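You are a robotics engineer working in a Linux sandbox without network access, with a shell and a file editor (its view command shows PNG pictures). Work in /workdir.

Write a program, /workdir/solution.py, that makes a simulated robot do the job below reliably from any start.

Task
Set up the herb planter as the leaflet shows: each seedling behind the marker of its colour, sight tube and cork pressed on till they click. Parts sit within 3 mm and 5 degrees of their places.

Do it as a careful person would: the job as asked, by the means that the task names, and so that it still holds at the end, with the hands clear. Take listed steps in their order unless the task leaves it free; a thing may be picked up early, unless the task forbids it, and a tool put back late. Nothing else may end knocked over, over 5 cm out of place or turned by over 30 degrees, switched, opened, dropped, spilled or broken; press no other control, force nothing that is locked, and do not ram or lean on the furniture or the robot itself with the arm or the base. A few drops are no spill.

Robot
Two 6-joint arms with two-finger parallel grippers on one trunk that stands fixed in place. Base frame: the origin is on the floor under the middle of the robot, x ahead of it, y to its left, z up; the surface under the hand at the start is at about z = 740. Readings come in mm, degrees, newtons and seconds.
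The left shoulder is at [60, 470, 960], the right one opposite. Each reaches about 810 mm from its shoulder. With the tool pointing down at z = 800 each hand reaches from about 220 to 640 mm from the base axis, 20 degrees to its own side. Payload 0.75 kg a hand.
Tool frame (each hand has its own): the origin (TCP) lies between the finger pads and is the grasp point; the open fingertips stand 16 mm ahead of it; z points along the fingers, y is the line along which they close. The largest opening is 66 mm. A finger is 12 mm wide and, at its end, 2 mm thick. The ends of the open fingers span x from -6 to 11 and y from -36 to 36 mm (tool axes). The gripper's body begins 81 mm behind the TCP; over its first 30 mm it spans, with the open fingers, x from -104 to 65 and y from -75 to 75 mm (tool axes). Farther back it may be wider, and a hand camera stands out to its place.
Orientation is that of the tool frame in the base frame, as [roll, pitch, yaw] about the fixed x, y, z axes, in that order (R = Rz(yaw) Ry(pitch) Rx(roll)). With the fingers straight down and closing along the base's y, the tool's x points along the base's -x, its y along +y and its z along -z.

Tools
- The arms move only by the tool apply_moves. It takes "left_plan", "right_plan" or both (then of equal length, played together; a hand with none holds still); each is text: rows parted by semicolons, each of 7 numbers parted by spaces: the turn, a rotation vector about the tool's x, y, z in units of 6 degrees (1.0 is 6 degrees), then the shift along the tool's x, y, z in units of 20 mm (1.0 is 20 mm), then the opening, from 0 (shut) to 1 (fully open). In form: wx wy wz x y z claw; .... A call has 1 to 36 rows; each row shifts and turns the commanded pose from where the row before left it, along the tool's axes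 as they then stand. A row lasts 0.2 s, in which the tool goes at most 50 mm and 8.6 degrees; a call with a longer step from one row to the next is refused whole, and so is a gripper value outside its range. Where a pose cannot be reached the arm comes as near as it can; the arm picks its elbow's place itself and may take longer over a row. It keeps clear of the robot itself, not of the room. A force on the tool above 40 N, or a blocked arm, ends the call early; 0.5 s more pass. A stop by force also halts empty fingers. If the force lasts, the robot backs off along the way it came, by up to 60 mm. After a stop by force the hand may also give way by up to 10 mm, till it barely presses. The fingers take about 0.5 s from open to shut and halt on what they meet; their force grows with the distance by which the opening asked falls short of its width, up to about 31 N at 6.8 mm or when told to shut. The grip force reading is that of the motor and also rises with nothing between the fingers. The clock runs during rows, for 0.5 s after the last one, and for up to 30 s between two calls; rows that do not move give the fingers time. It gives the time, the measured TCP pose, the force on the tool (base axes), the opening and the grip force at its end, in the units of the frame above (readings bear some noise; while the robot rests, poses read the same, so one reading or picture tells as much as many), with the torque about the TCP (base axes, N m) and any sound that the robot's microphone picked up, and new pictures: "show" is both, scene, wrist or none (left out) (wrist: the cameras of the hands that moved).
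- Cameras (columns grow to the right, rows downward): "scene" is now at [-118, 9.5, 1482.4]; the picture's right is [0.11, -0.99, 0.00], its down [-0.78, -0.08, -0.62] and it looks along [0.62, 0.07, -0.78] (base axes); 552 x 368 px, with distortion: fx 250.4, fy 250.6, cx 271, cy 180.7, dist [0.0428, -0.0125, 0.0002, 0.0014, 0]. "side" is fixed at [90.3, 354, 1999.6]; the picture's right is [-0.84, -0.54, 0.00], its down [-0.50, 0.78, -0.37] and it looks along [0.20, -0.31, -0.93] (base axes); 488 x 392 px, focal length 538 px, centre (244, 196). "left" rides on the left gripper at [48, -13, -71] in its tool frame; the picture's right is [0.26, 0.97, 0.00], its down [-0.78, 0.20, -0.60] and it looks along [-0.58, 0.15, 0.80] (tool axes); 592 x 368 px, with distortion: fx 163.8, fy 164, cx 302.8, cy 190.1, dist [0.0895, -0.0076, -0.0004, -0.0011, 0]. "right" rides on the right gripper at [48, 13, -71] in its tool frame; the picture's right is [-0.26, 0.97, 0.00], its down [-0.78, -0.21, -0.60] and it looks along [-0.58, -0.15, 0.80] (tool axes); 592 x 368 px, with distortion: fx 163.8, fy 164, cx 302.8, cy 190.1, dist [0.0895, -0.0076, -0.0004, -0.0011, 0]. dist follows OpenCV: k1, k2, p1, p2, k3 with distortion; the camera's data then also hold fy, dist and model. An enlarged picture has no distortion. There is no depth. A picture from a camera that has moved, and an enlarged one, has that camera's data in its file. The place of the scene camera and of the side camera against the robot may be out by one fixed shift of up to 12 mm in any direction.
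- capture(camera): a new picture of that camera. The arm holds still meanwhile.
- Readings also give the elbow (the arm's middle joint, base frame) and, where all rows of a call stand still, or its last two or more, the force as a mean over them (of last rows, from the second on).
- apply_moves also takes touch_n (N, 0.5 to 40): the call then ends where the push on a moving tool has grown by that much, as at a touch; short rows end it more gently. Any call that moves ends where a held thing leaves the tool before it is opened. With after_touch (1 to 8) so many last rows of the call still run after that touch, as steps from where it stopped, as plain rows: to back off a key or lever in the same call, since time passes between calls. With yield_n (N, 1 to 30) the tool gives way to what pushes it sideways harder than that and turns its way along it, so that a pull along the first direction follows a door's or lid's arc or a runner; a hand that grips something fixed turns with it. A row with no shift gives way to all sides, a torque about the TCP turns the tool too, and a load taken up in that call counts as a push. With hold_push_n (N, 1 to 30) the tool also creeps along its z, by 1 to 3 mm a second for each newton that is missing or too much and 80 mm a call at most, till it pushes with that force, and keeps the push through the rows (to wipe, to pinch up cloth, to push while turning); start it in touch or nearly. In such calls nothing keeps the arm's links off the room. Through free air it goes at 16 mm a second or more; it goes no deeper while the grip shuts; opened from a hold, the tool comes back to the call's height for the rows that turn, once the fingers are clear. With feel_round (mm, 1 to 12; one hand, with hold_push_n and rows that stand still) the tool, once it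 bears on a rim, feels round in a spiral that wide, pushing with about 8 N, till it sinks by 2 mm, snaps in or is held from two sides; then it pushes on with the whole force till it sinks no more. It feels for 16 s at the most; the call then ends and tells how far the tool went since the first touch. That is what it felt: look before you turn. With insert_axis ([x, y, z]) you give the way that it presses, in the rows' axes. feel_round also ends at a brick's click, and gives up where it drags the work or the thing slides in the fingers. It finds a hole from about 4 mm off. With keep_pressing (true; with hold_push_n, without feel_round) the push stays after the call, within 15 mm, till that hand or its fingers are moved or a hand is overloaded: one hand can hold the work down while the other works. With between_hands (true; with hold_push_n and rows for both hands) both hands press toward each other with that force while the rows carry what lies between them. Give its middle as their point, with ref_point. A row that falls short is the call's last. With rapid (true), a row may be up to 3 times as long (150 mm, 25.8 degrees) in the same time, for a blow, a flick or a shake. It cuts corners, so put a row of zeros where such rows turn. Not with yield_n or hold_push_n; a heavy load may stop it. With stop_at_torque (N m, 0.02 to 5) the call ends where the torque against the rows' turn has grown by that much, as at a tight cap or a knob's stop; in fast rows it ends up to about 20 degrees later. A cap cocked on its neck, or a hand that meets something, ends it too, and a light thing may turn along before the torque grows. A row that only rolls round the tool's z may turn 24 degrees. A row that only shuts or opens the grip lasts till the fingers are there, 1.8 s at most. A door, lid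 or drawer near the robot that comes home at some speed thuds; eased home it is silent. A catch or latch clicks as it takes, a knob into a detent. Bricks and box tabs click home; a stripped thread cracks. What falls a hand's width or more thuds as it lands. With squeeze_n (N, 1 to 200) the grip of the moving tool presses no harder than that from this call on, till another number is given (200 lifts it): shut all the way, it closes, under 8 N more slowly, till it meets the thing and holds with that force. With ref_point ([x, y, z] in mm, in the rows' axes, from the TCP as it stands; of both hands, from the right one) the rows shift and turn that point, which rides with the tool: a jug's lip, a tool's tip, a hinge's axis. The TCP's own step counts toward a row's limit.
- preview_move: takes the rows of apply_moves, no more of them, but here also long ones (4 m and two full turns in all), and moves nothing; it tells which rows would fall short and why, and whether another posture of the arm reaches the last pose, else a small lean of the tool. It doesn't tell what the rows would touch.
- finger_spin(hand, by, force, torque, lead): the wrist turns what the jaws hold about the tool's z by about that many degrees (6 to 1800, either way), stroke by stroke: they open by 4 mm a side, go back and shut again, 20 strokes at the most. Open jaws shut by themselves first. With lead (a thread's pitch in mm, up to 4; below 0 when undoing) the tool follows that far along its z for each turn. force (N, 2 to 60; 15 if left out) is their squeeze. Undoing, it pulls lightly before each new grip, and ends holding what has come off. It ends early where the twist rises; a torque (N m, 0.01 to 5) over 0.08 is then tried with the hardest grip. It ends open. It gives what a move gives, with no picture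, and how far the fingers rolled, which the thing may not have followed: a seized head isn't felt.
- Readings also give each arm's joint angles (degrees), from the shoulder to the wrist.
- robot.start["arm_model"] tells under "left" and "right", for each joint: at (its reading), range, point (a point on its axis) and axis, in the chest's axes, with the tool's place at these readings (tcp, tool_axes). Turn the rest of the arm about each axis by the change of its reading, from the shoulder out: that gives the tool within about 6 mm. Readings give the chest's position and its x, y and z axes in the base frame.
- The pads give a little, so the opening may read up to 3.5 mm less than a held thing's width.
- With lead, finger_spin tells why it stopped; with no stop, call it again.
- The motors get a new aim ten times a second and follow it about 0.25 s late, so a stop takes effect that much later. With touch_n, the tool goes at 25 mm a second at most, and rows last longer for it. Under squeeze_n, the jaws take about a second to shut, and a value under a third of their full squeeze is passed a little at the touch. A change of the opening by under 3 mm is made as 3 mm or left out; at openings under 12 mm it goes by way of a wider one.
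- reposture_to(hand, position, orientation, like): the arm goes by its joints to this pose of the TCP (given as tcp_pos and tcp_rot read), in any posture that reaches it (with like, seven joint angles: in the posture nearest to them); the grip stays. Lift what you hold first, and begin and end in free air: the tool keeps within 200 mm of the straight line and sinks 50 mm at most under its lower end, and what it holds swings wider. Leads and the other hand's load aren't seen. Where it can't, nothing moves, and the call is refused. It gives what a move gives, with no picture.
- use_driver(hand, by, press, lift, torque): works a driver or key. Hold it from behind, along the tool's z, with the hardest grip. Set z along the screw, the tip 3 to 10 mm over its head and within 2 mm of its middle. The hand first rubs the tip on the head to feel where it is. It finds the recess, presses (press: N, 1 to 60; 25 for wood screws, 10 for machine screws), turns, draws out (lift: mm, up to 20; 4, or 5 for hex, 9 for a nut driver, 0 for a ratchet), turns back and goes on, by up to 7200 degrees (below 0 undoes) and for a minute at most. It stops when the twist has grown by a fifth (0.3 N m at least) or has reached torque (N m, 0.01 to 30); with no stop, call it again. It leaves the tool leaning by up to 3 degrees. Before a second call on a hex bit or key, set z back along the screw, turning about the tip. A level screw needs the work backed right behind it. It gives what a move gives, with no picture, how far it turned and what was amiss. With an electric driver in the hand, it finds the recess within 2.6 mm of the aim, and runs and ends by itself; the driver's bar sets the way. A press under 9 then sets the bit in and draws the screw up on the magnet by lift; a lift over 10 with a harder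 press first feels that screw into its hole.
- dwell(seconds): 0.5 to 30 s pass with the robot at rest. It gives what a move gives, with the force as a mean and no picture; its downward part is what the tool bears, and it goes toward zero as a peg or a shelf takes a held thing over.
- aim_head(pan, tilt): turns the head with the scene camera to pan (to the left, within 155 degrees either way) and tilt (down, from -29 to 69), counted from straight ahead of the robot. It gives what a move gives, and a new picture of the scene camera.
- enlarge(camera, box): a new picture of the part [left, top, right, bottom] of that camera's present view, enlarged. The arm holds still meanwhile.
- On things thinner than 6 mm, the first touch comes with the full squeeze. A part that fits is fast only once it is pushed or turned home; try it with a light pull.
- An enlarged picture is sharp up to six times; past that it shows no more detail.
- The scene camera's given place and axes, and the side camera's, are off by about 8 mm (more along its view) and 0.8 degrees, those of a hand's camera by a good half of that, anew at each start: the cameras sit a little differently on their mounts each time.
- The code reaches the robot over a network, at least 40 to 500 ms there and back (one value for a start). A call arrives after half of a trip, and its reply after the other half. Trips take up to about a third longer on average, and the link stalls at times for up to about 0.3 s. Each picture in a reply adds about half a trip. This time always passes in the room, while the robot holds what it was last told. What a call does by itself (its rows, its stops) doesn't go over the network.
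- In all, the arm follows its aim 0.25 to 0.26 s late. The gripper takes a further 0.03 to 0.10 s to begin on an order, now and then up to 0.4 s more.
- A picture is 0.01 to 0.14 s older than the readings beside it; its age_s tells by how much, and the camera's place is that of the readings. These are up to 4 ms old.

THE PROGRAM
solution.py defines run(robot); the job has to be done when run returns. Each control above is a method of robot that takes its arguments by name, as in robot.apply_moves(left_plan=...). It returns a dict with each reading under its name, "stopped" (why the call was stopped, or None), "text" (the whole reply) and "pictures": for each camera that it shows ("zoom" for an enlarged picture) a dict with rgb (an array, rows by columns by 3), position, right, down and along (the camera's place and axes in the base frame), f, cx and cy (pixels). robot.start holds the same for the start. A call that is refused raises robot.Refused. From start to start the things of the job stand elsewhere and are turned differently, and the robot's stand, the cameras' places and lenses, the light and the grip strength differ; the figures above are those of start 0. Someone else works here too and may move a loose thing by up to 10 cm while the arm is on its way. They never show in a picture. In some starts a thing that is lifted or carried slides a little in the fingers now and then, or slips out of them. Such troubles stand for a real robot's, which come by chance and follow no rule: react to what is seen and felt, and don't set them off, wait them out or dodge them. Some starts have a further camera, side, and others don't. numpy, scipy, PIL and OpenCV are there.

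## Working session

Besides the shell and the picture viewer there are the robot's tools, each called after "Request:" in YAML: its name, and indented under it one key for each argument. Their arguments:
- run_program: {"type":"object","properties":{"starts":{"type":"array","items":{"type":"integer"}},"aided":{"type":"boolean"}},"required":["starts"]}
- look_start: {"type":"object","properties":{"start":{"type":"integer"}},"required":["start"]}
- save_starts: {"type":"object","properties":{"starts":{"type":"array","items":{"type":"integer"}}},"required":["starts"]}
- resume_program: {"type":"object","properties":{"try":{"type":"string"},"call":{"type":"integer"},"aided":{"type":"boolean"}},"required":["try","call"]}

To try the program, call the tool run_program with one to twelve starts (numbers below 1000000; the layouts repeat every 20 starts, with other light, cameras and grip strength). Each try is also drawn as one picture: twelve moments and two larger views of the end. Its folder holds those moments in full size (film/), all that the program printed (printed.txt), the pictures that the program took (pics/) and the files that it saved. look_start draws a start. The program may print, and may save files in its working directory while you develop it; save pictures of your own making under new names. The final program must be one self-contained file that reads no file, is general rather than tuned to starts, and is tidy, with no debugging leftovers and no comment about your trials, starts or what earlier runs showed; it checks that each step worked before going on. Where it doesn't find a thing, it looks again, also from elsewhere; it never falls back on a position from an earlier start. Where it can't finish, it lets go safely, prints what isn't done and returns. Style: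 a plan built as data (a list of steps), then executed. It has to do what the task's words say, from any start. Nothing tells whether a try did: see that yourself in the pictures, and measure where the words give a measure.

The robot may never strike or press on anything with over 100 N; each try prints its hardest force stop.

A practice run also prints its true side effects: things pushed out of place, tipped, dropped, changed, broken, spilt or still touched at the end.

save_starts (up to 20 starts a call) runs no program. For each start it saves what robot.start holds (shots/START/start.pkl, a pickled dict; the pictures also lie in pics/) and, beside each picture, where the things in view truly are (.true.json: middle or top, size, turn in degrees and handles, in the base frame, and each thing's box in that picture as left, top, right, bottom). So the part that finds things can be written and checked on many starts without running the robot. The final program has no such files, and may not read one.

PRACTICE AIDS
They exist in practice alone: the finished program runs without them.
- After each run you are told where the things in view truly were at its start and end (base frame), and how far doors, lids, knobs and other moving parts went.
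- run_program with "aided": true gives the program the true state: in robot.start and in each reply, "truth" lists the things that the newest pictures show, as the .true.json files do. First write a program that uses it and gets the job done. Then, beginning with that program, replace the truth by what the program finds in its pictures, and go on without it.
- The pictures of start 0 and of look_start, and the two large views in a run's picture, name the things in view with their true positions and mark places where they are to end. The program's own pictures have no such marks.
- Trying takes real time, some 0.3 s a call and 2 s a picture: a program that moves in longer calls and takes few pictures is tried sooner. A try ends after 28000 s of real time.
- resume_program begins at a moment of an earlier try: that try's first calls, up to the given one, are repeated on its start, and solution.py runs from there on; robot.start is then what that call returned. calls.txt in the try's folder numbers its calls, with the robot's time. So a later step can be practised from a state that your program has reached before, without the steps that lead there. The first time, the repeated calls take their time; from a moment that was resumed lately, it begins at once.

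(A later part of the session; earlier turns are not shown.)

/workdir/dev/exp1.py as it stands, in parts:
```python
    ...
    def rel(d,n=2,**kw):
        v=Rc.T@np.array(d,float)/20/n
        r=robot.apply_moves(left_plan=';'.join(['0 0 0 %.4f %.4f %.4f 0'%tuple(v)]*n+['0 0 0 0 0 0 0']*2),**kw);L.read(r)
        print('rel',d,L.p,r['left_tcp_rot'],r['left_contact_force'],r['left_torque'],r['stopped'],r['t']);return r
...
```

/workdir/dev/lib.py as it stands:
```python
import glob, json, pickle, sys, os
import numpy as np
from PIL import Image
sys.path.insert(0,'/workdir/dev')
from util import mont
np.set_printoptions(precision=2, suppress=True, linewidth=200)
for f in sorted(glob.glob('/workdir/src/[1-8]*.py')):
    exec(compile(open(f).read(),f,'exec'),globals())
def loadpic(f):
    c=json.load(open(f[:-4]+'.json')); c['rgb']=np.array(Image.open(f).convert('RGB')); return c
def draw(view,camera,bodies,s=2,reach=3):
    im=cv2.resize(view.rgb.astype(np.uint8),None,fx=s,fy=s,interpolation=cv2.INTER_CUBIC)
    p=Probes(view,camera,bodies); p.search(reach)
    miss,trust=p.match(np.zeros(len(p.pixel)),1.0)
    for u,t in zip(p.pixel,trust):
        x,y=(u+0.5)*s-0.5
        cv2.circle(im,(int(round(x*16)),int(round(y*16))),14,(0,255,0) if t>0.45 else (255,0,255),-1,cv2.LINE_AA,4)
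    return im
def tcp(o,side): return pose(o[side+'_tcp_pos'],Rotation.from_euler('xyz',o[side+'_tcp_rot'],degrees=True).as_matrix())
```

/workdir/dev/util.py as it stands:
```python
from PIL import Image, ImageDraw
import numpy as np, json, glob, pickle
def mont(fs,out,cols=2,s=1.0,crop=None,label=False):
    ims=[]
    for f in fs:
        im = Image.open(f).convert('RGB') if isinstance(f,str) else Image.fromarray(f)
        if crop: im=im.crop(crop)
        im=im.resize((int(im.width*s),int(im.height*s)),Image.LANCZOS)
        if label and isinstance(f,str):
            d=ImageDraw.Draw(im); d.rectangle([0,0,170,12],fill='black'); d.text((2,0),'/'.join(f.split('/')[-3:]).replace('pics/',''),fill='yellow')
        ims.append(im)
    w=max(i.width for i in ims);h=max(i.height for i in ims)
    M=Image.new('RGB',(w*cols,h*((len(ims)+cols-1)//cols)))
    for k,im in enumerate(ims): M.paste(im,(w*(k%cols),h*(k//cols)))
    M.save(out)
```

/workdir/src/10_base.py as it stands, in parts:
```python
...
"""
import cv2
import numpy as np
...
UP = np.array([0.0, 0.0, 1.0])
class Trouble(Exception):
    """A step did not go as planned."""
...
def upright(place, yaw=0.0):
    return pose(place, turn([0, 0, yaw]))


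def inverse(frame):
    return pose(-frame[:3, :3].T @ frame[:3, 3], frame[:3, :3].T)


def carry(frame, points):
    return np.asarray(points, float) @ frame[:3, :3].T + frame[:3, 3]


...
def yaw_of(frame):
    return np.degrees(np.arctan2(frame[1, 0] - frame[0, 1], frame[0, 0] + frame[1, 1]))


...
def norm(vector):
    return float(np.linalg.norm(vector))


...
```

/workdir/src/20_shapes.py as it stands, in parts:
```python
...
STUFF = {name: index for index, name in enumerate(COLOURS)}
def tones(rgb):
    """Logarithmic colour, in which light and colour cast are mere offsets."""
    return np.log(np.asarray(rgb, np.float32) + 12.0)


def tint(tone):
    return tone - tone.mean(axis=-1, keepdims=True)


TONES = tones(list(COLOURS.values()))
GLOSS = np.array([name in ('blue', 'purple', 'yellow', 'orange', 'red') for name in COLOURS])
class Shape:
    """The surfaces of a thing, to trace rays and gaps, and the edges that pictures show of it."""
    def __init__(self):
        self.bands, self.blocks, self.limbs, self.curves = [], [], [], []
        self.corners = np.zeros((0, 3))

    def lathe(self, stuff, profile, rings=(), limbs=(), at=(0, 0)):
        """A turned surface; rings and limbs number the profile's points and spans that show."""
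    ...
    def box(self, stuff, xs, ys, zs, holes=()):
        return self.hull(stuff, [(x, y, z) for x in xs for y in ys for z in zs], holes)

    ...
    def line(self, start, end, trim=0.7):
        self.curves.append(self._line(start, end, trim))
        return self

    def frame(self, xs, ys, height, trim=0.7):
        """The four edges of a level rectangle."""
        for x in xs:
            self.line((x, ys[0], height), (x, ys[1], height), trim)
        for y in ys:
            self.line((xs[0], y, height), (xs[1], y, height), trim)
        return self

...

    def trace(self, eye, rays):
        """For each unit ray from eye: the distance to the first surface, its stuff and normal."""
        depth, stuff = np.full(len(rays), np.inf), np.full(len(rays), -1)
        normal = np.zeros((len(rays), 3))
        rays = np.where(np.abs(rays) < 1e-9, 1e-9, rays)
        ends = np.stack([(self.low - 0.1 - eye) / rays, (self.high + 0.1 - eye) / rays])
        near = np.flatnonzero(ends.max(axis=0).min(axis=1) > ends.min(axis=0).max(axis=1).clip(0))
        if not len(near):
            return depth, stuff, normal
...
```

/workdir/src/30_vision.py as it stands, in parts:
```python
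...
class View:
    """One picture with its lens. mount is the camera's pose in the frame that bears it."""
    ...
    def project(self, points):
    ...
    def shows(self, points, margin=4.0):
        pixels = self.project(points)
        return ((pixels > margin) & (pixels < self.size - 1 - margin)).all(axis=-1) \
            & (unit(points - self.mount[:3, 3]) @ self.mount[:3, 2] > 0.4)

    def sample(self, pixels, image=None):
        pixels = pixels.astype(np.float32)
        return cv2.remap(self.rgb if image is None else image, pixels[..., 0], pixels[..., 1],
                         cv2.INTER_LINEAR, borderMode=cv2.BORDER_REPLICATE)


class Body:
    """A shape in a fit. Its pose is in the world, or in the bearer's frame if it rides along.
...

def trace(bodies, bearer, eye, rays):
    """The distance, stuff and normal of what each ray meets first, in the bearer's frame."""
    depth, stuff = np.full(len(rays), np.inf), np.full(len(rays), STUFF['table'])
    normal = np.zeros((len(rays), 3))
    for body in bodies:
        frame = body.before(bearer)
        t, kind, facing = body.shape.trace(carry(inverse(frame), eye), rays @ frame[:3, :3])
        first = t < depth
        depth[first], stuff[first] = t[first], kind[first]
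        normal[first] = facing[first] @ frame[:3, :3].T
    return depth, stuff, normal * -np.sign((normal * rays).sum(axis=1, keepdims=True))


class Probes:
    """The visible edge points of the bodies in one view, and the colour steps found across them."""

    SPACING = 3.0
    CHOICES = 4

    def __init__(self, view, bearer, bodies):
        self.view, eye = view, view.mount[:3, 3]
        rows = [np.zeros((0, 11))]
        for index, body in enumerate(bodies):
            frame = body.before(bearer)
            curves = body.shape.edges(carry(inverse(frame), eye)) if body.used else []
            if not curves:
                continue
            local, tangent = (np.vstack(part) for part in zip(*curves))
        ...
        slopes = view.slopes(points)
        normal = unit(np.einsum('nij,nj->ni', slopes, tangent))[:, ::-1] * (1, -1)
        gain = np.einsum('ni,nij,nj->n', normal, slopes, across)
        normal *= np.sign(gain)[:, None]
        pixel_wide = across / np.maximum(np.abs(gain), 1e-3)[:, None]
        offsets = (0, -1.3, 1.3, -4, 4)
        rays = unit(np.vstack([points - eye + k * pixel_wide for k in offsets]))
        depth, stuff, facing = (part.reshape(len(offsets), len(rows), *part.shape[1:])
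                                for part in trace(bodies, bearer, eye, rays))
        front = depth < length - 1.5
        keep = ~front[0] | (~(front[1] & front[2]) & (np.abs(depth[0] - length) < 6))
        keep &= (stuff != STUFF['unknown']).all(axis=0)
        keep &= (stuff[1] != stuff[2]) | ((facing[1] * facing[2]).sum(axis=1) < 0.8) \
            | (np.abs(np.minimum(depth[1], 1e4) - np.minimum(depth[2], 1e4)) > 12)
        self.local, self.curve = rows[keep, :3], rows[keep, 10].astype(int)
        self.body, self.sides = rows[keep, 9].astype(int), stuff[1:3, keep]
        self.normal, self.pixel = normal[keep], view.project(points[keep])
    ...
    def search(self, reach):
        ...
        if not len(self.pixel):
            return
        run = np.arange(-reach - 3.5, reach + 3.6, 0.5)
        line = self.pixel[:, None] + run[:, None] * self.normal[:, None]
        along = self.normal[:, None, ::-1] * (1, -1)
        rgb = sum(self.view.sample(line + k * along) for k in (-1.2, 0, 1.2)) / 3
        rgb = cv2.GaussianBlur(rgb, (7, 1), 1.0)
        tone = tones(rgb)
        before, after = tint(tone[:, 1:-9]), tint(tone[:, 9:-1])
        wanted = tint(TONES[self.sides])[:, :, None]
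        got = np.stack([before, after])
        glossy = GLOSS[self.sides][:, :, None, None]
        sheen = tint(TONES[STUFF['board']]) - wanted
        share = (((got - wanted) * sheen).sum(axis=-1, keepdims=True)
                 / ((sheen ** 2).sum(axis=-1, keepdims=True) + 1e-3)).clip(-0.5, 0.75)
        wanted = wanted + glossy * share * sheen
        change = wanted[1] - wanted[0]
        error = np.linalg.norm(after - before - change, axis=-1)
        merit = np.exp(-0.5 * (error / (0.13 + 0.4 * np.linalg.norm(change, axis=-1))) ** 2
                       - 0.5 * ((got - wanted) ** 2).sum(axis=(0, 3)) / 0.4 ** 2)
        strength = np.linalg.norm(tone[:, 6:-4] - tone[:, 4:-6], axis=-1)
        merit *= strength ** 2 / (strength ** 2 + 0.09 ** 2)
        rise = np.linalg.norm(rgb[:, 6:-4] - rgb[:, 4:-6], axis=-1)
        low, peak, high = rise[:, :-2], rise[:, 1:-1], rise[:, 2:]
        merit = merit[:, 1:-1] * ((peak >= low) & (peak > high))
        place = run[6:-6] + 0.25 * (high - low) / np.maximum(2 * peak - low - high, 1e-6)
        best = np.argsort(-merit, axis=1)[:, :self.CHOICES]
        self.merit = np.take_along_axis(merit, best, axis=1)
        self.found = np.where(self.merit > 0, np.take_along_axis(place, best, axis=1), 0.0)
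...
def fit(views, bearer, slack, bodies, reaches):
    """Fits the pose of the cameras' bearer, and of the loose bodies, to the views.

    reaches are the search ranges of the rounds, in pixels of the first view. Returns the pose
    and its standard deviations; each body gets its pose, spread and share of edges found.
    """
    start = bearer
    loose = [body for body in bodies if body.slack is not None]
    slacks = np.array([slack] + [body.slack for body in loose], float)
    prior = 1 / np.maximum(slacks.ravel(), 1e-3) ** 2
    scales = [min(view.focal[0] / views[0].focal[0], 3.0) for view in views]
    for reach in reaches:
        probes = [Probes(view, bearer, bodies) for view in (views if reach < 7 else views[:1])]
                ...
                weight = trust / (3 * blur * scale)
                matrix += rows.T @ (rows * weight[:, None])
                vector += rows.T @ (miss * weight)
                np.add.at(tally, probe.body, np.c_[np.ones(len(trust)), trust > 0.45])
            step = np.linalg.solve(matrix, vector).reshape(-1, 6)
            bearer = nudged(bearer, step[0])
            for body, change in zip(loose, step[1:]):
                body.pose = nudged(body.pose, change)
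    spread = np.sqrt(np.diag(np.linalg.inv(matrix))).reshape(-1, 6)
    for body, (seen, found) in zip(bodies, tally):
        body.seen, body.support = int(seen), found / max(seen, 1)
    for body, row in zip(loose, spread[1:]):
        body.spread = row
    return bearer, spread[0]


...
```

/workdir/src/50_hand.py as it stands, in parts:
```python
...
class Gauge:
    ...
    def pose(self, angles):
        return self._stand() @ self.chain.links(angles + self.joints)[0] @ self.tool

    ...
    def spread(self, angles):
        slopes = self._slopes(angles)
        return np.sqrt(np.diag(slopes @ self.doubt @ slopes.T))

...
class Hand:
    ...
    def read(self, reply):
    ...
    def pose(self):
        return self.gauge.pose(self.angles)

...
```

View /tmp/a.png

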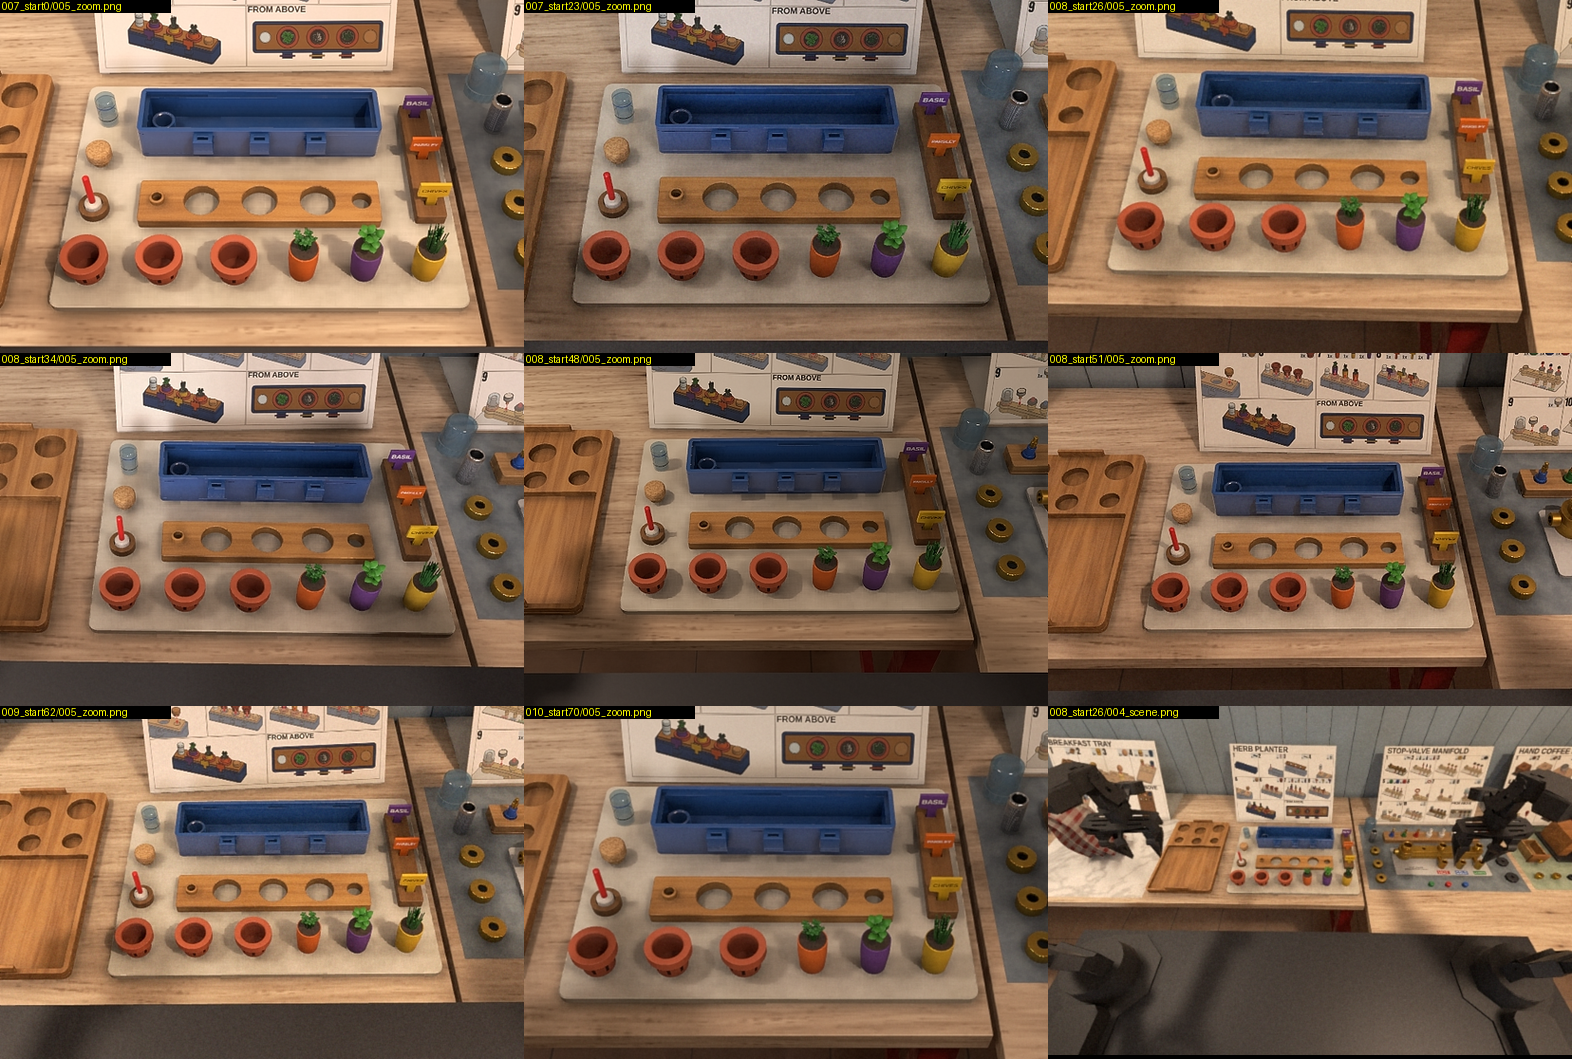

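```bash
cd /workdir; python - <<'EOF'
s=open('src/20_shapes.py').read()
s=s.replace('''    def trace(self, eye, rays):''','''    def clearance(self, points):
        """A lower bound of each point's distance from the shape, with its hollows filled."""
        gaps = [(points @ planes[:, :3].T + planes[:, 3]).max(axis=1)
                for planes, _, _ in self.blocks]
        for x, y, r0, z0, r1, z1, _ in self.bands:
            gaps.append(np.maximum(np.hypot(points[:, 0] - x, points[:, 1] - y) - max(r0, r1),
                                   np.abs(points[:, 2] - (z0 + z1) / 2) - abs(z1 - z0) / 2))
        return np.min(gaps, axis=0)

    def trace(self, eye, rays):''')
open('src/20_shapes.py','w').write(s)

s=open('src/30_vision.py').read()
old=s[s.index("        before, after = tint(tone[:, 1:-9]), tint(tone[:, 9:-1])"):s.index("        strength = np.linalg.norm(tone[:, 6:-4]")]
s=s.replace(old,"        merit = likeness(tint(np.stack([tone[:, 1:-9], tone[:, 9:-1]])), self.sides, 0.4)\n")
s=s.replace('''class Probes:''','''def likeness(got, sides, leeway):
    """How well the tints on the two sides of edges agree with the stuffs expected there."""
    wanted = tint(TONES[sides])[:, :, None]
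    sheen = tint(TONES[STUFF['board']]) - wanted
    share = (((got - wanted) * sheen).sum(axis=-1, keepdims=True)
             / ((sheen ** 2).sum(axis=-1, keepdims=True) + 1e-3)).clip(-0.5, 0.75)
    wanted = wanted + GLOSS[sides][:, :, None, None] * share * sheen
    change = wanted[1] - wanted[0]
    error = np.linalg.norm(got[1] - got[0] - change, axis=-1)
    return np.exp(-0.5 * (error / (0.13 + 0.4 * np.linalg.norm(change, axis=-1))) ** 2
                  - 0.5 * ((got - wanted) ** 2).sum(axis=(0, 3)) / leeway ** 2)


class Probes:''')
s=s.replace('''    and its standard deviations; each body''','''    and its covariance; each body''')
s=s.replace('''    spread = np.sqrt(np.diag(np.linalg.inv(matrix))).reshape(-1, 6)
''','''    doubt = np.linalg.inv(matrix)
''').replace('''    for body, row in zip(loose, spread[1:]):
        body.spread = row
    return bearer, spread[0]
''','''    for body, row in zip(loose, np.sqrt(np.diag(doubt)).reshape(-1, 6)[1:]):
        body.spread = row
    return bearer, doubt[:6, :6]


def scan(view, camera, shape, attitudes, places, step):
    """Poses of a shape, best first, whose outline shows the right colours in the view.

    Each of the attitudes (poses about the origin) is tried at each of the places, step mm apart.
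    """
    middle, found = places.mean(axis=0), []
    wide = 0.8 * step * view.focal[0] / norm(middle - camera[:3, 3])
    tints = tint(tones(cv2.GaussianBlur(view.rgb, (0, 0), 0.4 * wide)))
    for attitude in attitudes:
        probes = Probes(view, camera, [Body(shape, pose(middle) @ attitude)], 'board')
        outline = np.flatnonzero(probes.sides[0] != probes.sides[1])
        spots = places
        for count, kept in ((9, len(places) // 30 + 40), (60, 40)) if len(outline) else ():
            some = outline[np.linspace(0, len(outline) - 1, count).astype(int)]
            pixels = view.project(carry(inverse(camera),
                                        carry(attitude, probes.local[some])[:, None] + spots))
            got = np.stack([view.sample(pixels + k * probes.normal[some, None], tints)
                            for k in (-wide, wide)])
            contrast = ((got[1] - got[0]) ** 2).sum(axis=-1)
            score = (likeness(got, probes.sides[:, some], 0.25)
                     * contrast / (contrast + 0.05 ** 2)).mean(axis=0)
            order = np.argsort(-score)[:kept]
            spots, score = spots[order], score[order]
        found += [(value, pose(spot) @ attitude) for value, spot in zip(score, spots)]
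    return sorted(found, key=lambda entry: -entry[0])
''')
s=s.replace("def trace(bodies, bearer, eye, rays):","def trace(bodies, bearer, eye, rays, ground):").replace("np.full(len(rays), STUFF['table'])","np.full(len(rays), STUFF[ground])")
s=s.replace("    def __init__(self, view, bearer, bodies):","    def __init__(self, view, bearer, bodies, ground='table'):").replace("trace(bodies, bearer, eye, rays))","trace(bodies, bearer, eye, rays, ground))")
s=s.replace('''        pixels = pixels.astype(np.float32)
        return cv2.remap(self.rgb if image is None else image, pixels[..., 0], pixels[..., 1],
                         cv2.INTER_LINEAR, borderMode=cv2.BORDER_REPLICATE)
''','''        """The picture's values at an array of pixels (rows by columns by 2)."""
        pixels, image = pixels.astype(np.float32), self.rgb if image is None else image
        return np.hstack([cv2.remap(image, part, None, cv2.INTER_LINEAR,
                                    borderMode=cv2.BORDER_REPLICATE)
                          for part in np.array_split(pixels, pixels.shape[1] // 30000 + 1, 1)])
''')
open('src/30_vision.py','w').write(s)
EOF
cat > src/25_kit.py <<'EOF'
# ---------------------------------------------------------------------------------- the kit

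TABLE = 740.0
BOARD = np.array([170.0, 235.0, 12.0])
PITCH = 70.0
WELL, FILLER, POCKET = (0.0, 125.0), (0.0, -123.2), -44.5
HERBS = {'basil': ('purple', 77), 'chives': ('yellow', 90), 'parsley': ('orange', 70)}


def board_shape():
    """The potting board, with the rack for the markers and the stand for the float."""
    xs, ys, rack = (-BOARD[0], BOARD[0]), (-BOARD[1], BOARD[1]), ((-60, 120), (-223, -187.3))
    shape = Shape().box('board', xs, ys, (-BOARD[2], 0)).frame(xs, ys, 0, 12)
    shape.box('walnut', *rack, (0, 16)).frame(*rack, 16, 4).frame(*rack, 0, 4)
    return shape.lathe('walnut', [(17.8, 0), (17.8, 12.3), (11.3, 12.3), (11.3, 0)], (0, 1, 2),
                       at=(-40, 200))


def trough_shape():
    shape = Shape().box('blue', (-31, 31), (-146, 146), (0, 4))
    for sign in (1, -1):
        shape.box('blue', (sign * 30.7, sign * 36.8), (-150, 150), (0, 51))
        shape.box('blue', (-35, 35), (sign * 146, sign * 152), (0, 51))
        shape.box('blue', (sign * 26.6, sign * 30.7), (-146, 146), (0, 44))
        shape.box('blue', (-31, 31), (sign * 141.3, sign * 146), (0, 44))
    for height in (0, 51):
        shape.frame((-36.8, 36.8), (-152, 152), height, 8)
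    shape.frame((-30.7, 30.7), (-146, 146), 51).frame((-26.6, 26.6), (-141.3, 141.3), 44)
    shape.lathe('blue', [(13.5, 4), (13.5, 30.7), (12, 30.7), (12, 4)], (1, 2), at=WELL)
    for y in (PITCH, 0, -PITCH):
        sides, heights = (y - 11.8, y + 11.8), (22.6, 45.8)
        shape.box('blue', (-50.8, -47), sides, heights).box('blue', (-42, -36.8), sides, heights)
        shape.frame((-47, -42), (y - 6.8, y + 6.8), 45.8)
        for side, height in zip(sides, heights):
            shape.box('blue', (-47, -42), (side, y + 6.8 * np.sign(side - y)), heights)
            shape.line((-50.8, side, 45.8), (-36.8, side, 45.8))
            shape.line((-50.8, sides[0], height), (-50.8, sides[1], height))
    return shape


def deck_shape():
    holes = [(0, y, 21.6) for y in (PITCH, 0, -PITCH)] + [(*FILLER, 11.75)]
    shape = Shape().box('bamboo', (-30, 30), (-145, 145), (0, 15), holes)
    for height in (0, 15):
        shape.frame((-30, 30), (-145, 145), height, 4)
    for x, y, radius in holes:
        shape.lathe('bamboo', [(radius, 0), (radius, 15)], (0, 1), at=(x, y))
    return shape.lathe('bamboo', [(8.4, 15), (8.4, 21), (7.5, 23), (5.6, 23), (5.6, 0)], (1, 3),
                       at=WELL)


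def float_shape():
    shape = Shape().lathe('white', [(0, 0), (10, 0), (10, 17), (3.6, 20)], (2,), (1,))
    return shape.lathe('red', [(3.6, 20), (3.6, 63), (2.5, 65.3), (0, 66)], (0,), (0,))


def tube_shape():
    return Shape().lathe('glass', [(12.7, 0), (12.7, 44), (11, 45), (0, 45)], (0, 1), (0,))


def cork_shape():
    return Shape().lathe('cork', [(0, 0), (9.7, 0), (11.5, 13), (16, 13), (16, 24), (15, 26),
                                  (0, 26)], (1, 3, 5), (1, 3))


def pot_shape():
    return Shape().lathe('clay', [(0, 0), (17.8, 0), (21.4, 27), (26, 27), (26, 38), (17.2, 38),
                                  (15, 3), (0, 3)], (1, 3, 4, 5), (1, 3))


def seedling_shape(colour, height):
    shape = Shape().lathe(colour, [(0, 0), (13.8, 0), (16.5, 20), (16.6, 50.3), (15.2, 50.3)],
                          (1, 3, 4), (1, 2))
    shape.lathe('soil', [(15.2, 50.3), (15.2, 49.3), (0, 49.3)])
    return shape.lathe('unknown', [(6, 50.3), (16, 65), (16, height), (0, height)])


def marker_shape(colour):
    shape = Shape().box(colour, (-2, 2), (-18, 18), (31.8, 54))
    shape.box(colour, (-2, 2), (-6, 6), (0, 31.8))
    outline = [(-6, 0), (-6, 31.8), (-18, 31.8), (-18, 54), (18, 54), (18, 31.8), (6, 31.8), (6, 0)]
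    for x in (-2, 2):
        for start, end in zip(outline, outline[1:]):
            shape.line((x, *start), (x, *end))
    return shape
EOF
cat > dev/t14.py <<'EOF'
from lib import *
import time
SH={'trough':trough_shape(),'board':board_shape(),'deck':deck_shape(),'float':float_shape(),'tube':tube_shape(),'cork':cork_shape(),'pot':pot_shape()}
for h,(c,z) in HERBS.items(): SH[h]=seedling_shape(c,z);SH[h+'m']=marker_shape(c)
LAY=dict(trough=[(510,-5)],board=[(430,-5)],deck=[(394,-5)],pot=[(305,190),(305,107),(305,24)],basil=[(305,-123)],chives=[(305,-193)],parsley=[(305,-53)],basilm=[(530,-210)],parsleym=[(460,-210)],chivesm=[(390,-210)],cork=[(465,197)],float=[(390,195)],tube=[(535,195)])
SHIFT={0:(0,0),1:(0,0),2:(0,0),4:(0,0),5:(0,0),7:(0,0),15:(0,0),17:(0,0),3:(0,-50),9:(0,-50),13:(0,-50),14:(0,-100),18:(0,-100),8:(50,-50),16:(50,-50),11:(50,0),19:(50,0),10:(50,50),12:(50,50),6:(100,50)}
def grid(c,half,step): return np.array([(c[0]+x,c[1]+y,752) for x in np.arange(-half[0],half[0]+.1,step) for y in np.arange(-half[1],half[1]+.1,step)])
if __name__=='__main__':
  for d in sorted(glob.glob('../runs/00[789]*')+glob.glob('../runs/010*'))[::2]:
    st=int(d.split('start')[1]);sh=np.array(SHIFT[st%20])
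    v=View(loadpic(d+'/pics/005_zoom.png'));out=[]
    for n in SH:
        t=time.time();big=n in('trough','board','deck');step=6 if big else 3
        pl=grid(np.array([430,-5])+sh,(60,60) if n=='board' else (220,290),step)
        att=[upright((0,0,0),y) for y in (np.arange(-12,13,4) if big else [0])]
        f=scan(v,v.given,SH[n],att,pl,step);best=[]
        for s,T in f:
            if all(norm(T[:2,3]-b[1][:2,3])>20 for b in best): best.append((s,T))
        k=len(LAY[n]);e=[min(norm(T[:2,3]-sh-p) for p in LAY[n]) for s,T in best[:k]]
        out.append('%s %.2f/%.2f e%.0f %.1fs'%(n,best[k-1][0] if len(best)>=k else 0,best[k][0] if len(best)>k else 0,max(e),time.time()-t))
    print(st,' | '.join(out))
EOF
cd dev; python t14.py
```

```text
0 trough 0.88/0.74 e7 0.4s | board 0.62/0.44 e6 0.1s | deck 0.78/0.53 e6 0.3s | float 0.51/0.33 e8 0.3s | tube 0.70/0.44 e6 0.2s | cork 0.81/0.60 e8 0.1s | pot 0.62/0.00 e9 0.2s | basil 0.80/0.35 e5 0.1s | basilm 0.55/0.43 e5 0.1s | chives 0.59/0.43 e5 0.2s | chivesm 0.40/0.33 e110 0.2s | parsley 0.76/0.53 e5 0.2s | parsleym 0.40/0.40 e177 0.2s
26 trough 0.87/0.74 e30 0.4s | board 0.51/0.43 e31 0.1s | deck 0.69/0.50 e32 0.3s | float 0.51/0.40 e30 0.3s | tube 0.70/0.44 e38 0.2s | cork 0.82/0.59 e36 0.1s | pot 0.60/0.00 e28 0.1s | basil 0.86/0.38 e25 0.1s | basilm 0.51/0.41 e29 0.1s | chives 0.61/0.43 e26 0.1s | chivesm 0.37/0.32 e79 0.1s | parsley 0.69/0.52 e25 0.1s | parsleym 0.37/0.36 e212 0.2s
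48 trough 0.91/0.75 e30 0.4s | board 0.63/0.40 e36 0.1s | deck 0.76/0.50 e38 0.3s | float 0.50/0.39 e30 0.1s | tube 0.68/0.42 e35 0.2s | cork 0.84/0.71 e33 0.1s | pot 0.60/0.00 e31 0.1s | basil 0.87/0.41 e34 0.2s | basilm 0.56/0.45 e40 0.1s | chives 0.63/0.44 e34 0.2s | chivesm 0.39/0.37 e73 0.2s | parsley 0.73/0.53 e34 0.1s | parsleym 0.44/0.44 e254 0.2s
62 trough 0.89/0.74 e18 0.4s | board 0.61/0.40 e25 0.1s | deck 0.68/0.47 e20 0.3s | float 0.43/0.32 e20 0.1s | tube 0.61/0.43 e21 0.2s | cork 0.75/0.59 e22 0.1s | pot 0.49/0.00 e23 0.2s | basil 0.84/0.39 e25 0.1s | basilm 0.55/0.41 e25 0.1s | chives 0.54/0.45 e26 0.1s | chivesm 0.36/0.34 e237 0.1s | parsley 0.63/0.54 e24 0.1s | parsleym 0.43/0.41 e242 0.1s
```

```bash
cd /workdir; cat >> src/25_kit.py <<'EOF'


@dataclass(eq=False)
class Kind:
    """A sort of part and how to hold it.

    The fingertips reach down to the height low. Each grip is (y, heading, width): where along
    the part, how the hand is turned against it (None for any way) and how far the fingers part.
    """
    shape: Shape
    low: float = 0.0
    grips: tuple = ()
    squeeze: float = 14.0
    sockets: tuple = ()

    @property
    def round(self):
        return bool(self.grips) and self.grips[0][1] is None


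def round_grip(width):
    return ((0, None, width),)


KINDS = {
    'trough': Kind(trough_shape()),
    'board': Kind(board_shape()),
    'deck': Kind(deck_shape(), 3.5, ((PITCH / 2, 0, 28), (-PITCH / 2, 0, 28)), 200),
    'pot': Kind(pot_shape(), 29.5, round_grip(52)),
    **{f'{herb} seedling': Kind(seedling_shape(*looks), 38.5, round_grip(33))
       for herb, looks in HERBS.items()},
    **{f'{herb} marker': Kind(marker_shape(looks[0]), 37, ((0, 0, 36), (0, 5, 36), (0, -5, 36)),
                              sockets=((-40, -205), (30, -205), (100, -205)))
       for herb, looks in HERBS.items()},
    'float': Kind(float_shape(), 50, round_grip(7), sockets=((-40, 200),)),
    'tube': Kind(tube_shape(), 22, round_grip(26), 200),
    'cork': Kind(cork_shape(), 16, round_grip(32), 200),
}


@dataclass(eq=False)
class Step:
    """One part of the leaflet: a part of this kind goes to the place at, in the frame of base.

    It enters its place sink above its seat, and is clear of the base clear above it.
    """
    name: str
    kind: str
    base: str
    at: tuple
    sink: float
    clear: float
    clicks: bool = False


ROW = (('basil', PITCH), ('chives', 0.0), ('parsley', -PITCH))
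PLAN = [
    Step('float', 'float', 'trough', (*WELL, 6), sink=25, clear=45),
    Step('deck', 'deck', 'trough', (0, 0, 44), sink=7, clear=30),
    Step('sight tube', 'tube', 'deck', (*WELL, 15), sink=8, clear=15, clicks=True),
    Step('cork', 'cork', 'deck', (*FILLER, 2), sink=13, clear=13, clicks=True),
    *[Step(f'{herb} pot', 'pot', 'deck', (0, y, -12), sink=27, clear=27) for herb, y in ROW],
    *[Step(f'{herb} seedling', f'{herb} seedling', f'{herb} pot', (0, 0, 3), sink=35, clear=35)
      for herb, _ in sorted(ROW, key=lambda entry: HERBS[entry[0]][1])],
    *[Step(f'{herb} marker', f'{herb} marker', 'trough', (POCKET, y, 26), sink=20, clear=20)
      for herb, y in ROW],
]
EOF
sed -i 's/^import cv2$/from dataclasses import dataclass\n\nimport cv2/' src/10_base.py
cat > src/45_bench.py <<'EOF'
# ---------------------------------------------------------------------------------- the map

SHOWN = 0.55
STANDING = (1, 1, 0, 0, 0, 0.5)


class Part:
    """A thing on the bench. step is the step that put it in its place, if any did."""

    def __init__(self, name, frame=None):
        self.name, self.kind, self.pose, self.step = name, KINDS[name], frame, None

    def body(self, slack=None, used=True):
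        return Body(self.kind.shape, self.pose, slack, used=used)


def lattice(frame, half, step):
    """Points step apart on a level rectangle about the frame's origin."""
    xs, ys = (np.arange(-size, size + 0.1, step) for size in half)
    return carry(frame, [(x, y, 0) for x in xs for y in ys])


def yaws(middle, reach, step):
    return [upright((0, 0, 0), middle + yaw) for yaw in np.arange(-reach, reach + 0.1, step)]


def enlarged(robot, camera, view, bearer, points):
    """An enlarged view of the same camera that just shows the points."""
    pixels = view.project(carry(inverse(bearer), points))
    low, high = pixels.min(axis=0), pixels.max(axis=0)
    half = view.size / 2 * np.clip(((high - low) / view.size).max(), 1 / 6, 0.9)
    middle = ((low + high) / 2).clip(half, view.size - half)
    box = [int(value) for value in (*(middle - half), *(middle + half))]
    return View(robot.enlarge(camera=camera, box=box)['pictures']['zoom'], view.mount)


def box_corners(low, high):
    return np.array([(x, y, z) for x in (low[0], high[0]) for y in (low[1], high[1])
                     for z in (low[2], high[2])], float)


class Bench:
    """Where the parts are, as the head camera sees them. The trough sets the map's frame."""

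    def __init__(self, robot):
        self.robot, self.fix = robot, np.eye(4)
        names = ['trough', 'board'] + [step.kind for step in PLAN]
        self.parts = [Part(name) for name in sorted(names, key=list(KINDS).index)]
        self.trough, self.board = self.parts[:2]

    def known(self, *besides):
        return [part for part in self.parts if part.pose is not None and part not in besides]

    def placed(self, name):
        """The part that the step of this name has put in place."""
        if name == 'trough':
            return self.trough
        return next((part for part in self.known() if part.step and part.step.name == name), None)

    def seat(self, step):
        return self.placed(step.base).pose @ pose(step.at)

    def ground(self, points):
        """The points, brought to the height of the board or of the table round it."""
        inside = (np.abs(carry(inverse(self.board.pose), points)[:, :2]) < BOARD[:2]).all(axis=1)
        return np.c_[points[:, :2], self.board.pose[2, 3] - BOARD[2] * ~inside]

    def find_kit(self):
        """Turns the head till it sees the trough, and finds the board under that."""
        area = lattice(pose((520, 0, TABLE + BOARD[2])), (260, 400), 8)
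        for pan, tilt in ((0, 52), (0, 42), (25, 48), (-25, 48)):
            view = View(self.robot.aim_head(pan=pan, tilt=tilt)['pictures']['scene'])
            score, frame = scan(view, view.given, self.trough.kind.shape, yaws(0, 45, 5), area,
                                8)[0]
            if score < 0.4:
                continue
            view = enlarged(self.robot, 'scene', view, view.given,
                            carry(frame, box_corners((-300, -300, 0), (120, 300, 0))))
            trough = Body(self.trough.kind.shape, frame, (6, 6, 0, 0, 0, 3))
            fit([view], view.given, np.zeros(6), [trough], (12, 5, 3))
            if trough.support > SHOWN:
                self.trough.pose = trough.pose
                self.find(self.board, view, view.given)
            if self.board.pose is not None:
                return
        raise Trouble('the planter kit is not in sight')

    def guesses(self, part, view, camera):
        """Likely poses of a part that stands somewhere on or near the board."""
        shape, yaw = part.kind.shape, yaw_of(self.trough.pose)
        if part is self.trough or part is self.board:
            places = lattice(self.trough.pose, (150, 150), 6)
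            return [frame for _, frame in scan(view, camera, shape, yaws(yaw, 24, 3), places, 6)]
        sockets = [self.board.pose @ pose((*socket, 0)) for socket in part.kind.sockets]
        step, turns = (3, yaws(0, 0, 1)) if part.kind.round else (5, yaws(yaw, 40, 2.5))
        places = self.ground(lattice(self.board.pose, BOARD[:2] + 60, step))
        for other in self.known(self.board, part):
            foot = carry(inverse(other.pose), places + 2 * UP)
            places = places[other.kind.shape.clearance(foot) > 3]
        return sockets + [frame for _, frame in scan(view, camera, shape, turns, places, step)]

    def find(self, part, view, camera):
        """Searches the view for a part, and sets its pose if it shows."""
        others, tried, best = [other.body(used=False) for other in self.known(part)], [], None
        for frame in self.guesses(part, view, camera):
            if len(tried) < 5 and all(norm(frame[:3, 3] - place) > 12 for place in tried):
                tried.append(frame[:3, 3])
                body = Body(part.kind.shape, frame, np.multiply(STANDING, 3))
                fit([view], camera, np.zeros(6), others + [body], (5, 3, 2))
                if body.seen > 12 and (best is None or body.support > best.support):
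                    best = body
        part.pose, part.step = best.pose if best and best.support > SHOWN else None, None

    def refit(self, views, camera, slack):
        """Refines the camera's and the known parts' poses. Returns the parts that do not show."""
        parts = self.known()
        bodies = [part.body(None if part is self.board else
                            (1.5, 1.5, 1.5, 1, 1, 1) if part.step else STANDING)
                  for part in parts]
        camera = fit(views, camera, slack, bodies, (5, 3, 2))[0]
        self.fix = camera @ inverse(views[0].given)
        for part, body in zip(parts, bodies):
            part.pose = body.pose
        self.supports = {(part.step.name if part.step else part.name + str(i)): (round(body.support, 2), body.seen) for i, (part, body) in enumerate(zip(parts, bodies))}
        return [part for part, body in zip(parts, bodies)
                if body.seen > 12 and body.support < SHOWN - 0.1]

    def survey(self):
        """Checks each part's place and searches for those that are not where they were."""
        if self.board.pose is None:
            self.find_kit()
        view = View(self.robot.capture(camera='scene')['pictures']['scene'])
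        corner = (*(BOARD[:2] + 50), 0)
        views = [enlarged(self.robot, 'scene', view, self.fix @ view.given, carry(frame, corners))
                 for frame, corners in (
                     (self.board.pose, box_corners(np.negative(corner), corner)),
                     (self.trough.pose, box_corners((-55, -160, 0), (40, 160, 110))))]
        first = len(self.known()) == 2
        slack = (12, 12, 12, 0.8, 0.8, 0.8) if first else (1, 1, 1, 0.1, 0.1, 0.1)
        for part in self.refit(views, self.fix @ view.given, slack):
            part.pose = part.pose if part in (self.trough, self.board) else None
        missing = [part for part in self.parts if part.pose is None]
        for part in missing:
            self.find(part, views[0], self.fix @ view.given)
        if missing:
            self.refit(views, self.fix @ view.given, slack)
EOF
cat > dev/t15.py <<'EOF'
from t14 import *
class Fake:
    def __init__(s,d): s.d=d;s.z=[d+'/pics/005_zoom.png']*2+[d+'/pics/006_zoom.png']
    def aim_head(s,**k): return {'pictures':{'scene':loadpic(s.d+'/pics/004_scene.png')}}
    capture=aim_head
    def enlarge(s,**k): return {'pictures':{'zoom':loadpic(s.z.pop(0))}}
if __name__=='__main__':
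  for d in sorted(glob.glob('../runs/00[789]*')+glob.glob('../runs/010*')):
    st=int(d.split('start')[1]);t=time.time()
    b=Bench(Fake(d));b.survey()
    print(st,'%.1fs'%(time.time()-t),b.board.pose[:3,3]-[*SHIFT[st%20],0],'%.2f'%yaw_of(b.board.pose),b.supports)
    out=[]
    for p in b.parts:
        if p.pose is None: out.append(p.name+' MISSING');continue
        n=p.name.replace(' seedling','').replace(' marker','m');rel=inverse(b.board.pose)@p.pose
        e=min((rel[:2,3]+[430,-5]-q for q in LAY[n]),key=norm);out.append('%s %.1f %.1f'%(n,*e)+(' %.1f'%yaw_of(rel) if not p.kind.round else ''))
    print('   ',' | '.join(out))
EOF
cd dev; python t15.py
```

```text
0 12.8s [421.41  -4.32 752.  ] 0.10 {'trough0': (np.float64(0.99), 1616), 'board1': (np.float64(0.96), 907), 'deck2': (np.float64(0.99), 1019), 'pot3': (np.float64(0.97), 128), 'pot4': (np.float64(0.97), 125), 'pot5': (np.float64(0.93), 129), 'basil seedling6': (np.float64(0.96), 57), 'chives seedling7': (np.float64(0.98), 56), 'parsley seedling8': (np.float64(0.95), 60), 'basil marker9': (np.float64(0.94), 47), 'chives marker10': (np.float64(0.98), 48), 'parsley marker11': (np.float64(0.98), 48), 'float12': (np.float64(0.98), 111), 'tube13': (np.float64(0.95), 131), 'cork14': (np.float64(0.94), 132)}
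    trough 0.8 0.3 0.1 | board 0.0 0.0 0.0 | deck 1.2 -0.0 0.1 | pot 0.3 -0.1 | pot 0.4 -0.1 | pot 0.1 0.1 | basil 1.4 -0.5 | chives 1.3 139.8 | parsley 1.6 -140.8 | basilm 1.1 0.3 -0.2 | chivesm 71.2 -0.4 -0.1 | parsleym 1.2 -0.4 -0.1 | float -0.2 0.2 | tube 0.5 0.7 | cork 0.2 0.7
23 12.6s [430.17   8.3  752.  ] 0.06 {'trough0': (np.float64(1.0), 1643), 'board1': (np.float64(0.98), 893), 'deck2': (np.float64(0.99), 1066), 'pot3': (np.float64(0.98), 127), 'pot4': (np.float64(0.98), 124), 'pot5': (np.float64(0.96), 126), 'basil seedling6': (np.float64(0.97), 60), 'chives seedling7': (np.float64(0.98), 60), 'parsley seedling8': (np.float64(1.0), 58), 'basil marker9': (np.float64(1.0), 48), 'chives marker10': (np.float64(0.92), 49), 'parsley marker11': (np.float64(0.92), 49), 'float12': (np.float64(0.96), 109), 'tube13': (np.float64(0.95), 132), 'cork14': (np.float64(0.97), 132)}
    trough 0.9 0.1 0.0 | board 0.0 0.0 0.0 | deck 1.2 -0.1 0.0 | pot 0.2 -0.2 | pot 0.4 -0.4 | pot 0.3 -0.3 | basil 1.4 -0.8 | chives 1.6 -0.9 | parsley 1.3 -0.6 | basilm 0.7 0.3 -0.5 | chivesm 0.8 -0.1 -0.1 | parsleym -69.2 -0.3 0.0 | float -0.2 -0.0 | tube 0.6 0.4 | cork 0.4 0.4
26 12.5s [452.68 -11.96 752.  ] -0.92 {'trough0': (np.float64(0.95), 1517), 'board1': (np.float64(0.57), 618), 'deck2': (np.float64(0.93), 986), 'pot3': (np.float64(0.98), 234), 'pot4': (np.float64(0.95), 225), 'pot5': (np.float64(0.96), 227), 'basil seedling6': (np.float64(0.93), 59), 'chives seedling7': (np.float64(1.0), 59), 'parsley seedling8': (np.float64(0.97), 130), 'basil marker9': (np.float64(0.81), 53), 'chives marker10': (np.float64(0.96), 48), 'parsley marker11': (np.float64(0.96), 52), 'float12': (np.float64(0.51), 108), 'tube13': (np.float64(0.98), 130), 'cork14': (np.float64(0.92), 129)}
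    trough 2.9 1.8 -0.1 | board 0.0 0.0 0.0 | deck 2.5 3.6 -0.1 | pot 2.1 7.1 | pot 2.0 4.1 | pot 2.1 5.6 | basil 2.8 1.3 | chives 2.9 -0.3 | parsley 2.6 2.7 | basilm 2.8 0.4 -0.4 | chivesm 2.9 -0.0 -0.3 | parsleym 3.0 -0.1 -0.4 | float 14.7 11.6 | tube 3.2 6.5 | cork 2.3 6.8
34 12.7s [439.06 -13.62 752.  ] -0.60 {'trough0': (np.float64(1.0), 1461), 'board1': (np.float64(0.96), 797), 'deck2': (np.float64(0.99), 912), 'pot3': (np.float64(0.98), 187), 'pot4': (np.float64(0.98), 179), 'pot5': (np.float64(0.97), 180), 'basil seedling6': (np.float64(0.98), 53), 'chives seedling7': (np.float64(1.0), 75), 'parsley seedling8': (np.float64(0.93), 56), 'basil marker9': (np.float64(0.98), 41), 'chives marker10': (np.float64(0.98), 43), 'parsley marker11': (np.float64(0.88), 42), 'float12': (np.float64(0.98), 95), 'tube13': (np.float64(0.96), 113), 'cork14': (np.float64(0.96), 115)}
    trough 0.9 0.0 0.0 | board 0.0 0.0 0.0 | deck 1.0 -0.2 -0.0 | pot -0.1 -0.1 | pot 0.0 -0.2 | pot -0.1 -0.1 | basil 1.3 -0.7 | chives 1.1 139.5 | parsley 1.2 -140.8 | basilm 0.1 0.5 -0.2 | chivesm 0.2 -0.1 0.1 | parsleym 0.4 -0.2 -0.2 | float -0.3 0.1 | tube 0.6 0.4 | cork 0.5 0.3
48 12.5s [461.94  -6.82 752.  ] -0.06 {'trough0': (np.float64(1.0), 1395), 'board1': (np.float64(0.98), 587), 'deck2': (np.float64(1.0), 881), 'pot3': (np.float64(0.97), 273), 'pot4': (np.float64(0.98), 273), 'pot5': (np.float64(0.99), 274), 'basil seedling6': (np.float64(0.94), 49), 'chives seedling7': (np.float64(0.99), 134), 'parsley seedling8': (np.float64(0.98), 53), 'basil marker9': (np.float64(1.0), 44), 'chives marker10': (np.float64(1.0), 41), 'parsley marker11': (np.float64(1.0), 41), 'float12': (np.float64(0.98), 93), 'tube13': (np.float64(0.97), 109), 'cork14': (np.float64(0.99), 107)}
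    trough 0.7 0.2 0.1 | board 0.0 0.0 0.0 | deck 1.2 0.0 0.1 | pot 0.4 -0.1 | pot 0.3 -0.0 | pot 0.1 0.1 | basil 1.7 -0.7 | chives 1.2 139.6 | parsley 2.0 -141.1 | basilm 0.8 -0.0 -0.2 | chivesm 1.0 -0.3 -0.1 | parsleym -68.9 -0.4 -0.1 | float -0.2 0.2 | tube 0.4 0.5 | cork -0.0 0.5
51 12.2s [424.25  -0.66 752.  ] 0.34 {'trough0': (np.float64(1.0), 1392), 'board1': (np.float64(0.93), 539), 'deck2': (np.float64(0.99), 911), 'pot3': (np.float64(0.98), 182), 'pot4': (np.float64(0.98), 181), 'pot5': (np.float64(0.96), 185), 'basil seedling6': (np.float64(0.97), 68), 'chives seedling7': (np.float64(1.0), 49), 'parsley seedling8': (np.float64(1.0), 104), 'basil marker9': (np.float64(0.98), 43), 'chives marker10': (np.float64(0.98), 40), 'parsley marker11': (np.float64(0.98), 40), 'float12': (np.float64(0.98), 91), 'tube13': (np.float64(0.97), 105), 'cork14': (np.float64(0.97), 110)}
    trough 0.5 0.2 0.1 | board 0.0 0.0 0.0 | deck 1.1 -0.2 0.0 | pot 0.1 0.1 | pot 0.2 -0.1 | pot 0.3 -0.3 | basil 1.5 -0.6 | chives 1.9 -1.1 | parsley 1.2 -0.4 | basilm 0.4 -0.2 -0.2 | chivesm 0.9 -0.9 -0.0 | parsleym -69.1 -0.9 -0.0 | float -0.2 0.2 | tube 0.4 0.6 | cork -0.2 0.4
62 12.0s [444.55 -22.13 752.  ] 0.34 {'trough0': (np.float64(1.0), 1371), 'board1': (np.float64(0.95), 736), 'deck2': (np.float64(0.99), 907), 'pot3': (np.float64(0.98), 194), 'pot4': (np.float64(0.96), 200), 'pot5': (np.float64(0.92), 195), 'basil seedling6': (np.float64(0.98), 45), 'chives seedling7': (np.float64(1.0), 48), 'parsley seedling8': (np.float64(0.99), 104), 'basil marker9': (np.float64(0.98), 41), 'chives marker10': (np.float64(0.95), 37), 'parsley marker11': (np.float64(0.95), 37), 'float12': (np.float64(0.98), 88), 'tube13': (np.float64(0.97), 104), 'cork14': (np.float64(1.0), 106)}
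    trough 0.8 0.4 0.1 | board 0.0 0.0 0.0 | deck 1.1 0.1 0.0 | pot 0.2 0.2 | pot 0.3 0.1 | pot 0.0 0.4 | basil 1.9 -0.5 | chives 2.1 -0.9 | parsley 1.3 -0.0 | basilm 1.1 -0.2 -0.2 | chivesm 71.1 -0.2 0.1 | parsleym 1.1 -0.2 0.1 | float -0.3 0.4 | tube 0.5 0.8 | cork -0.1 0.7
70 13.5s [435.54   5.63 752.  ] 0.13 {'trough0': (np.float64(0.98), 1653), 'board1': (np.float64(0.53), 702), 'deck2': (np.float64(0.95), 1070), 'pot3': (np.float64(0.98), 173), 'pot4': (np.float64(0.98), 180), 'pot5': (np.float64(0.96), 177), 'basil seedling6': (np.float64(0.95), 58), 'chives seedling7': (np.float64(0.95), 60), 'parsley seedling8': (np.float64(0.97), 58), 'basil marker9': (np.float64(0.94), 54), 'chives marker10': (np.float64(0.94), 49), 'parsley marker11': (np.float64(0.94), 49), 'tube12': (np.float64(0.95), 133), 'cork13': (np.float64(0.95), 134)}
    trough 2.2 3.5 0.1 | board 0.0 0.0 0.0 | deck 2.1 3.4 0.0 | pot 1.5 4.2 | pot 1.4 5.7 | pot 1.5 5.0 | basil 2.6 2.1 | chives 2.4 0.7 | parsley 2.6 3.2 | basilm 2.6 0.1 -0.3 | chivesm 72.7 0.5 -0.2 | parsleym 2.7 0.5 -0.2 | float MISSING | tube 1.6 4.0 | cork 1.1 4.5
```

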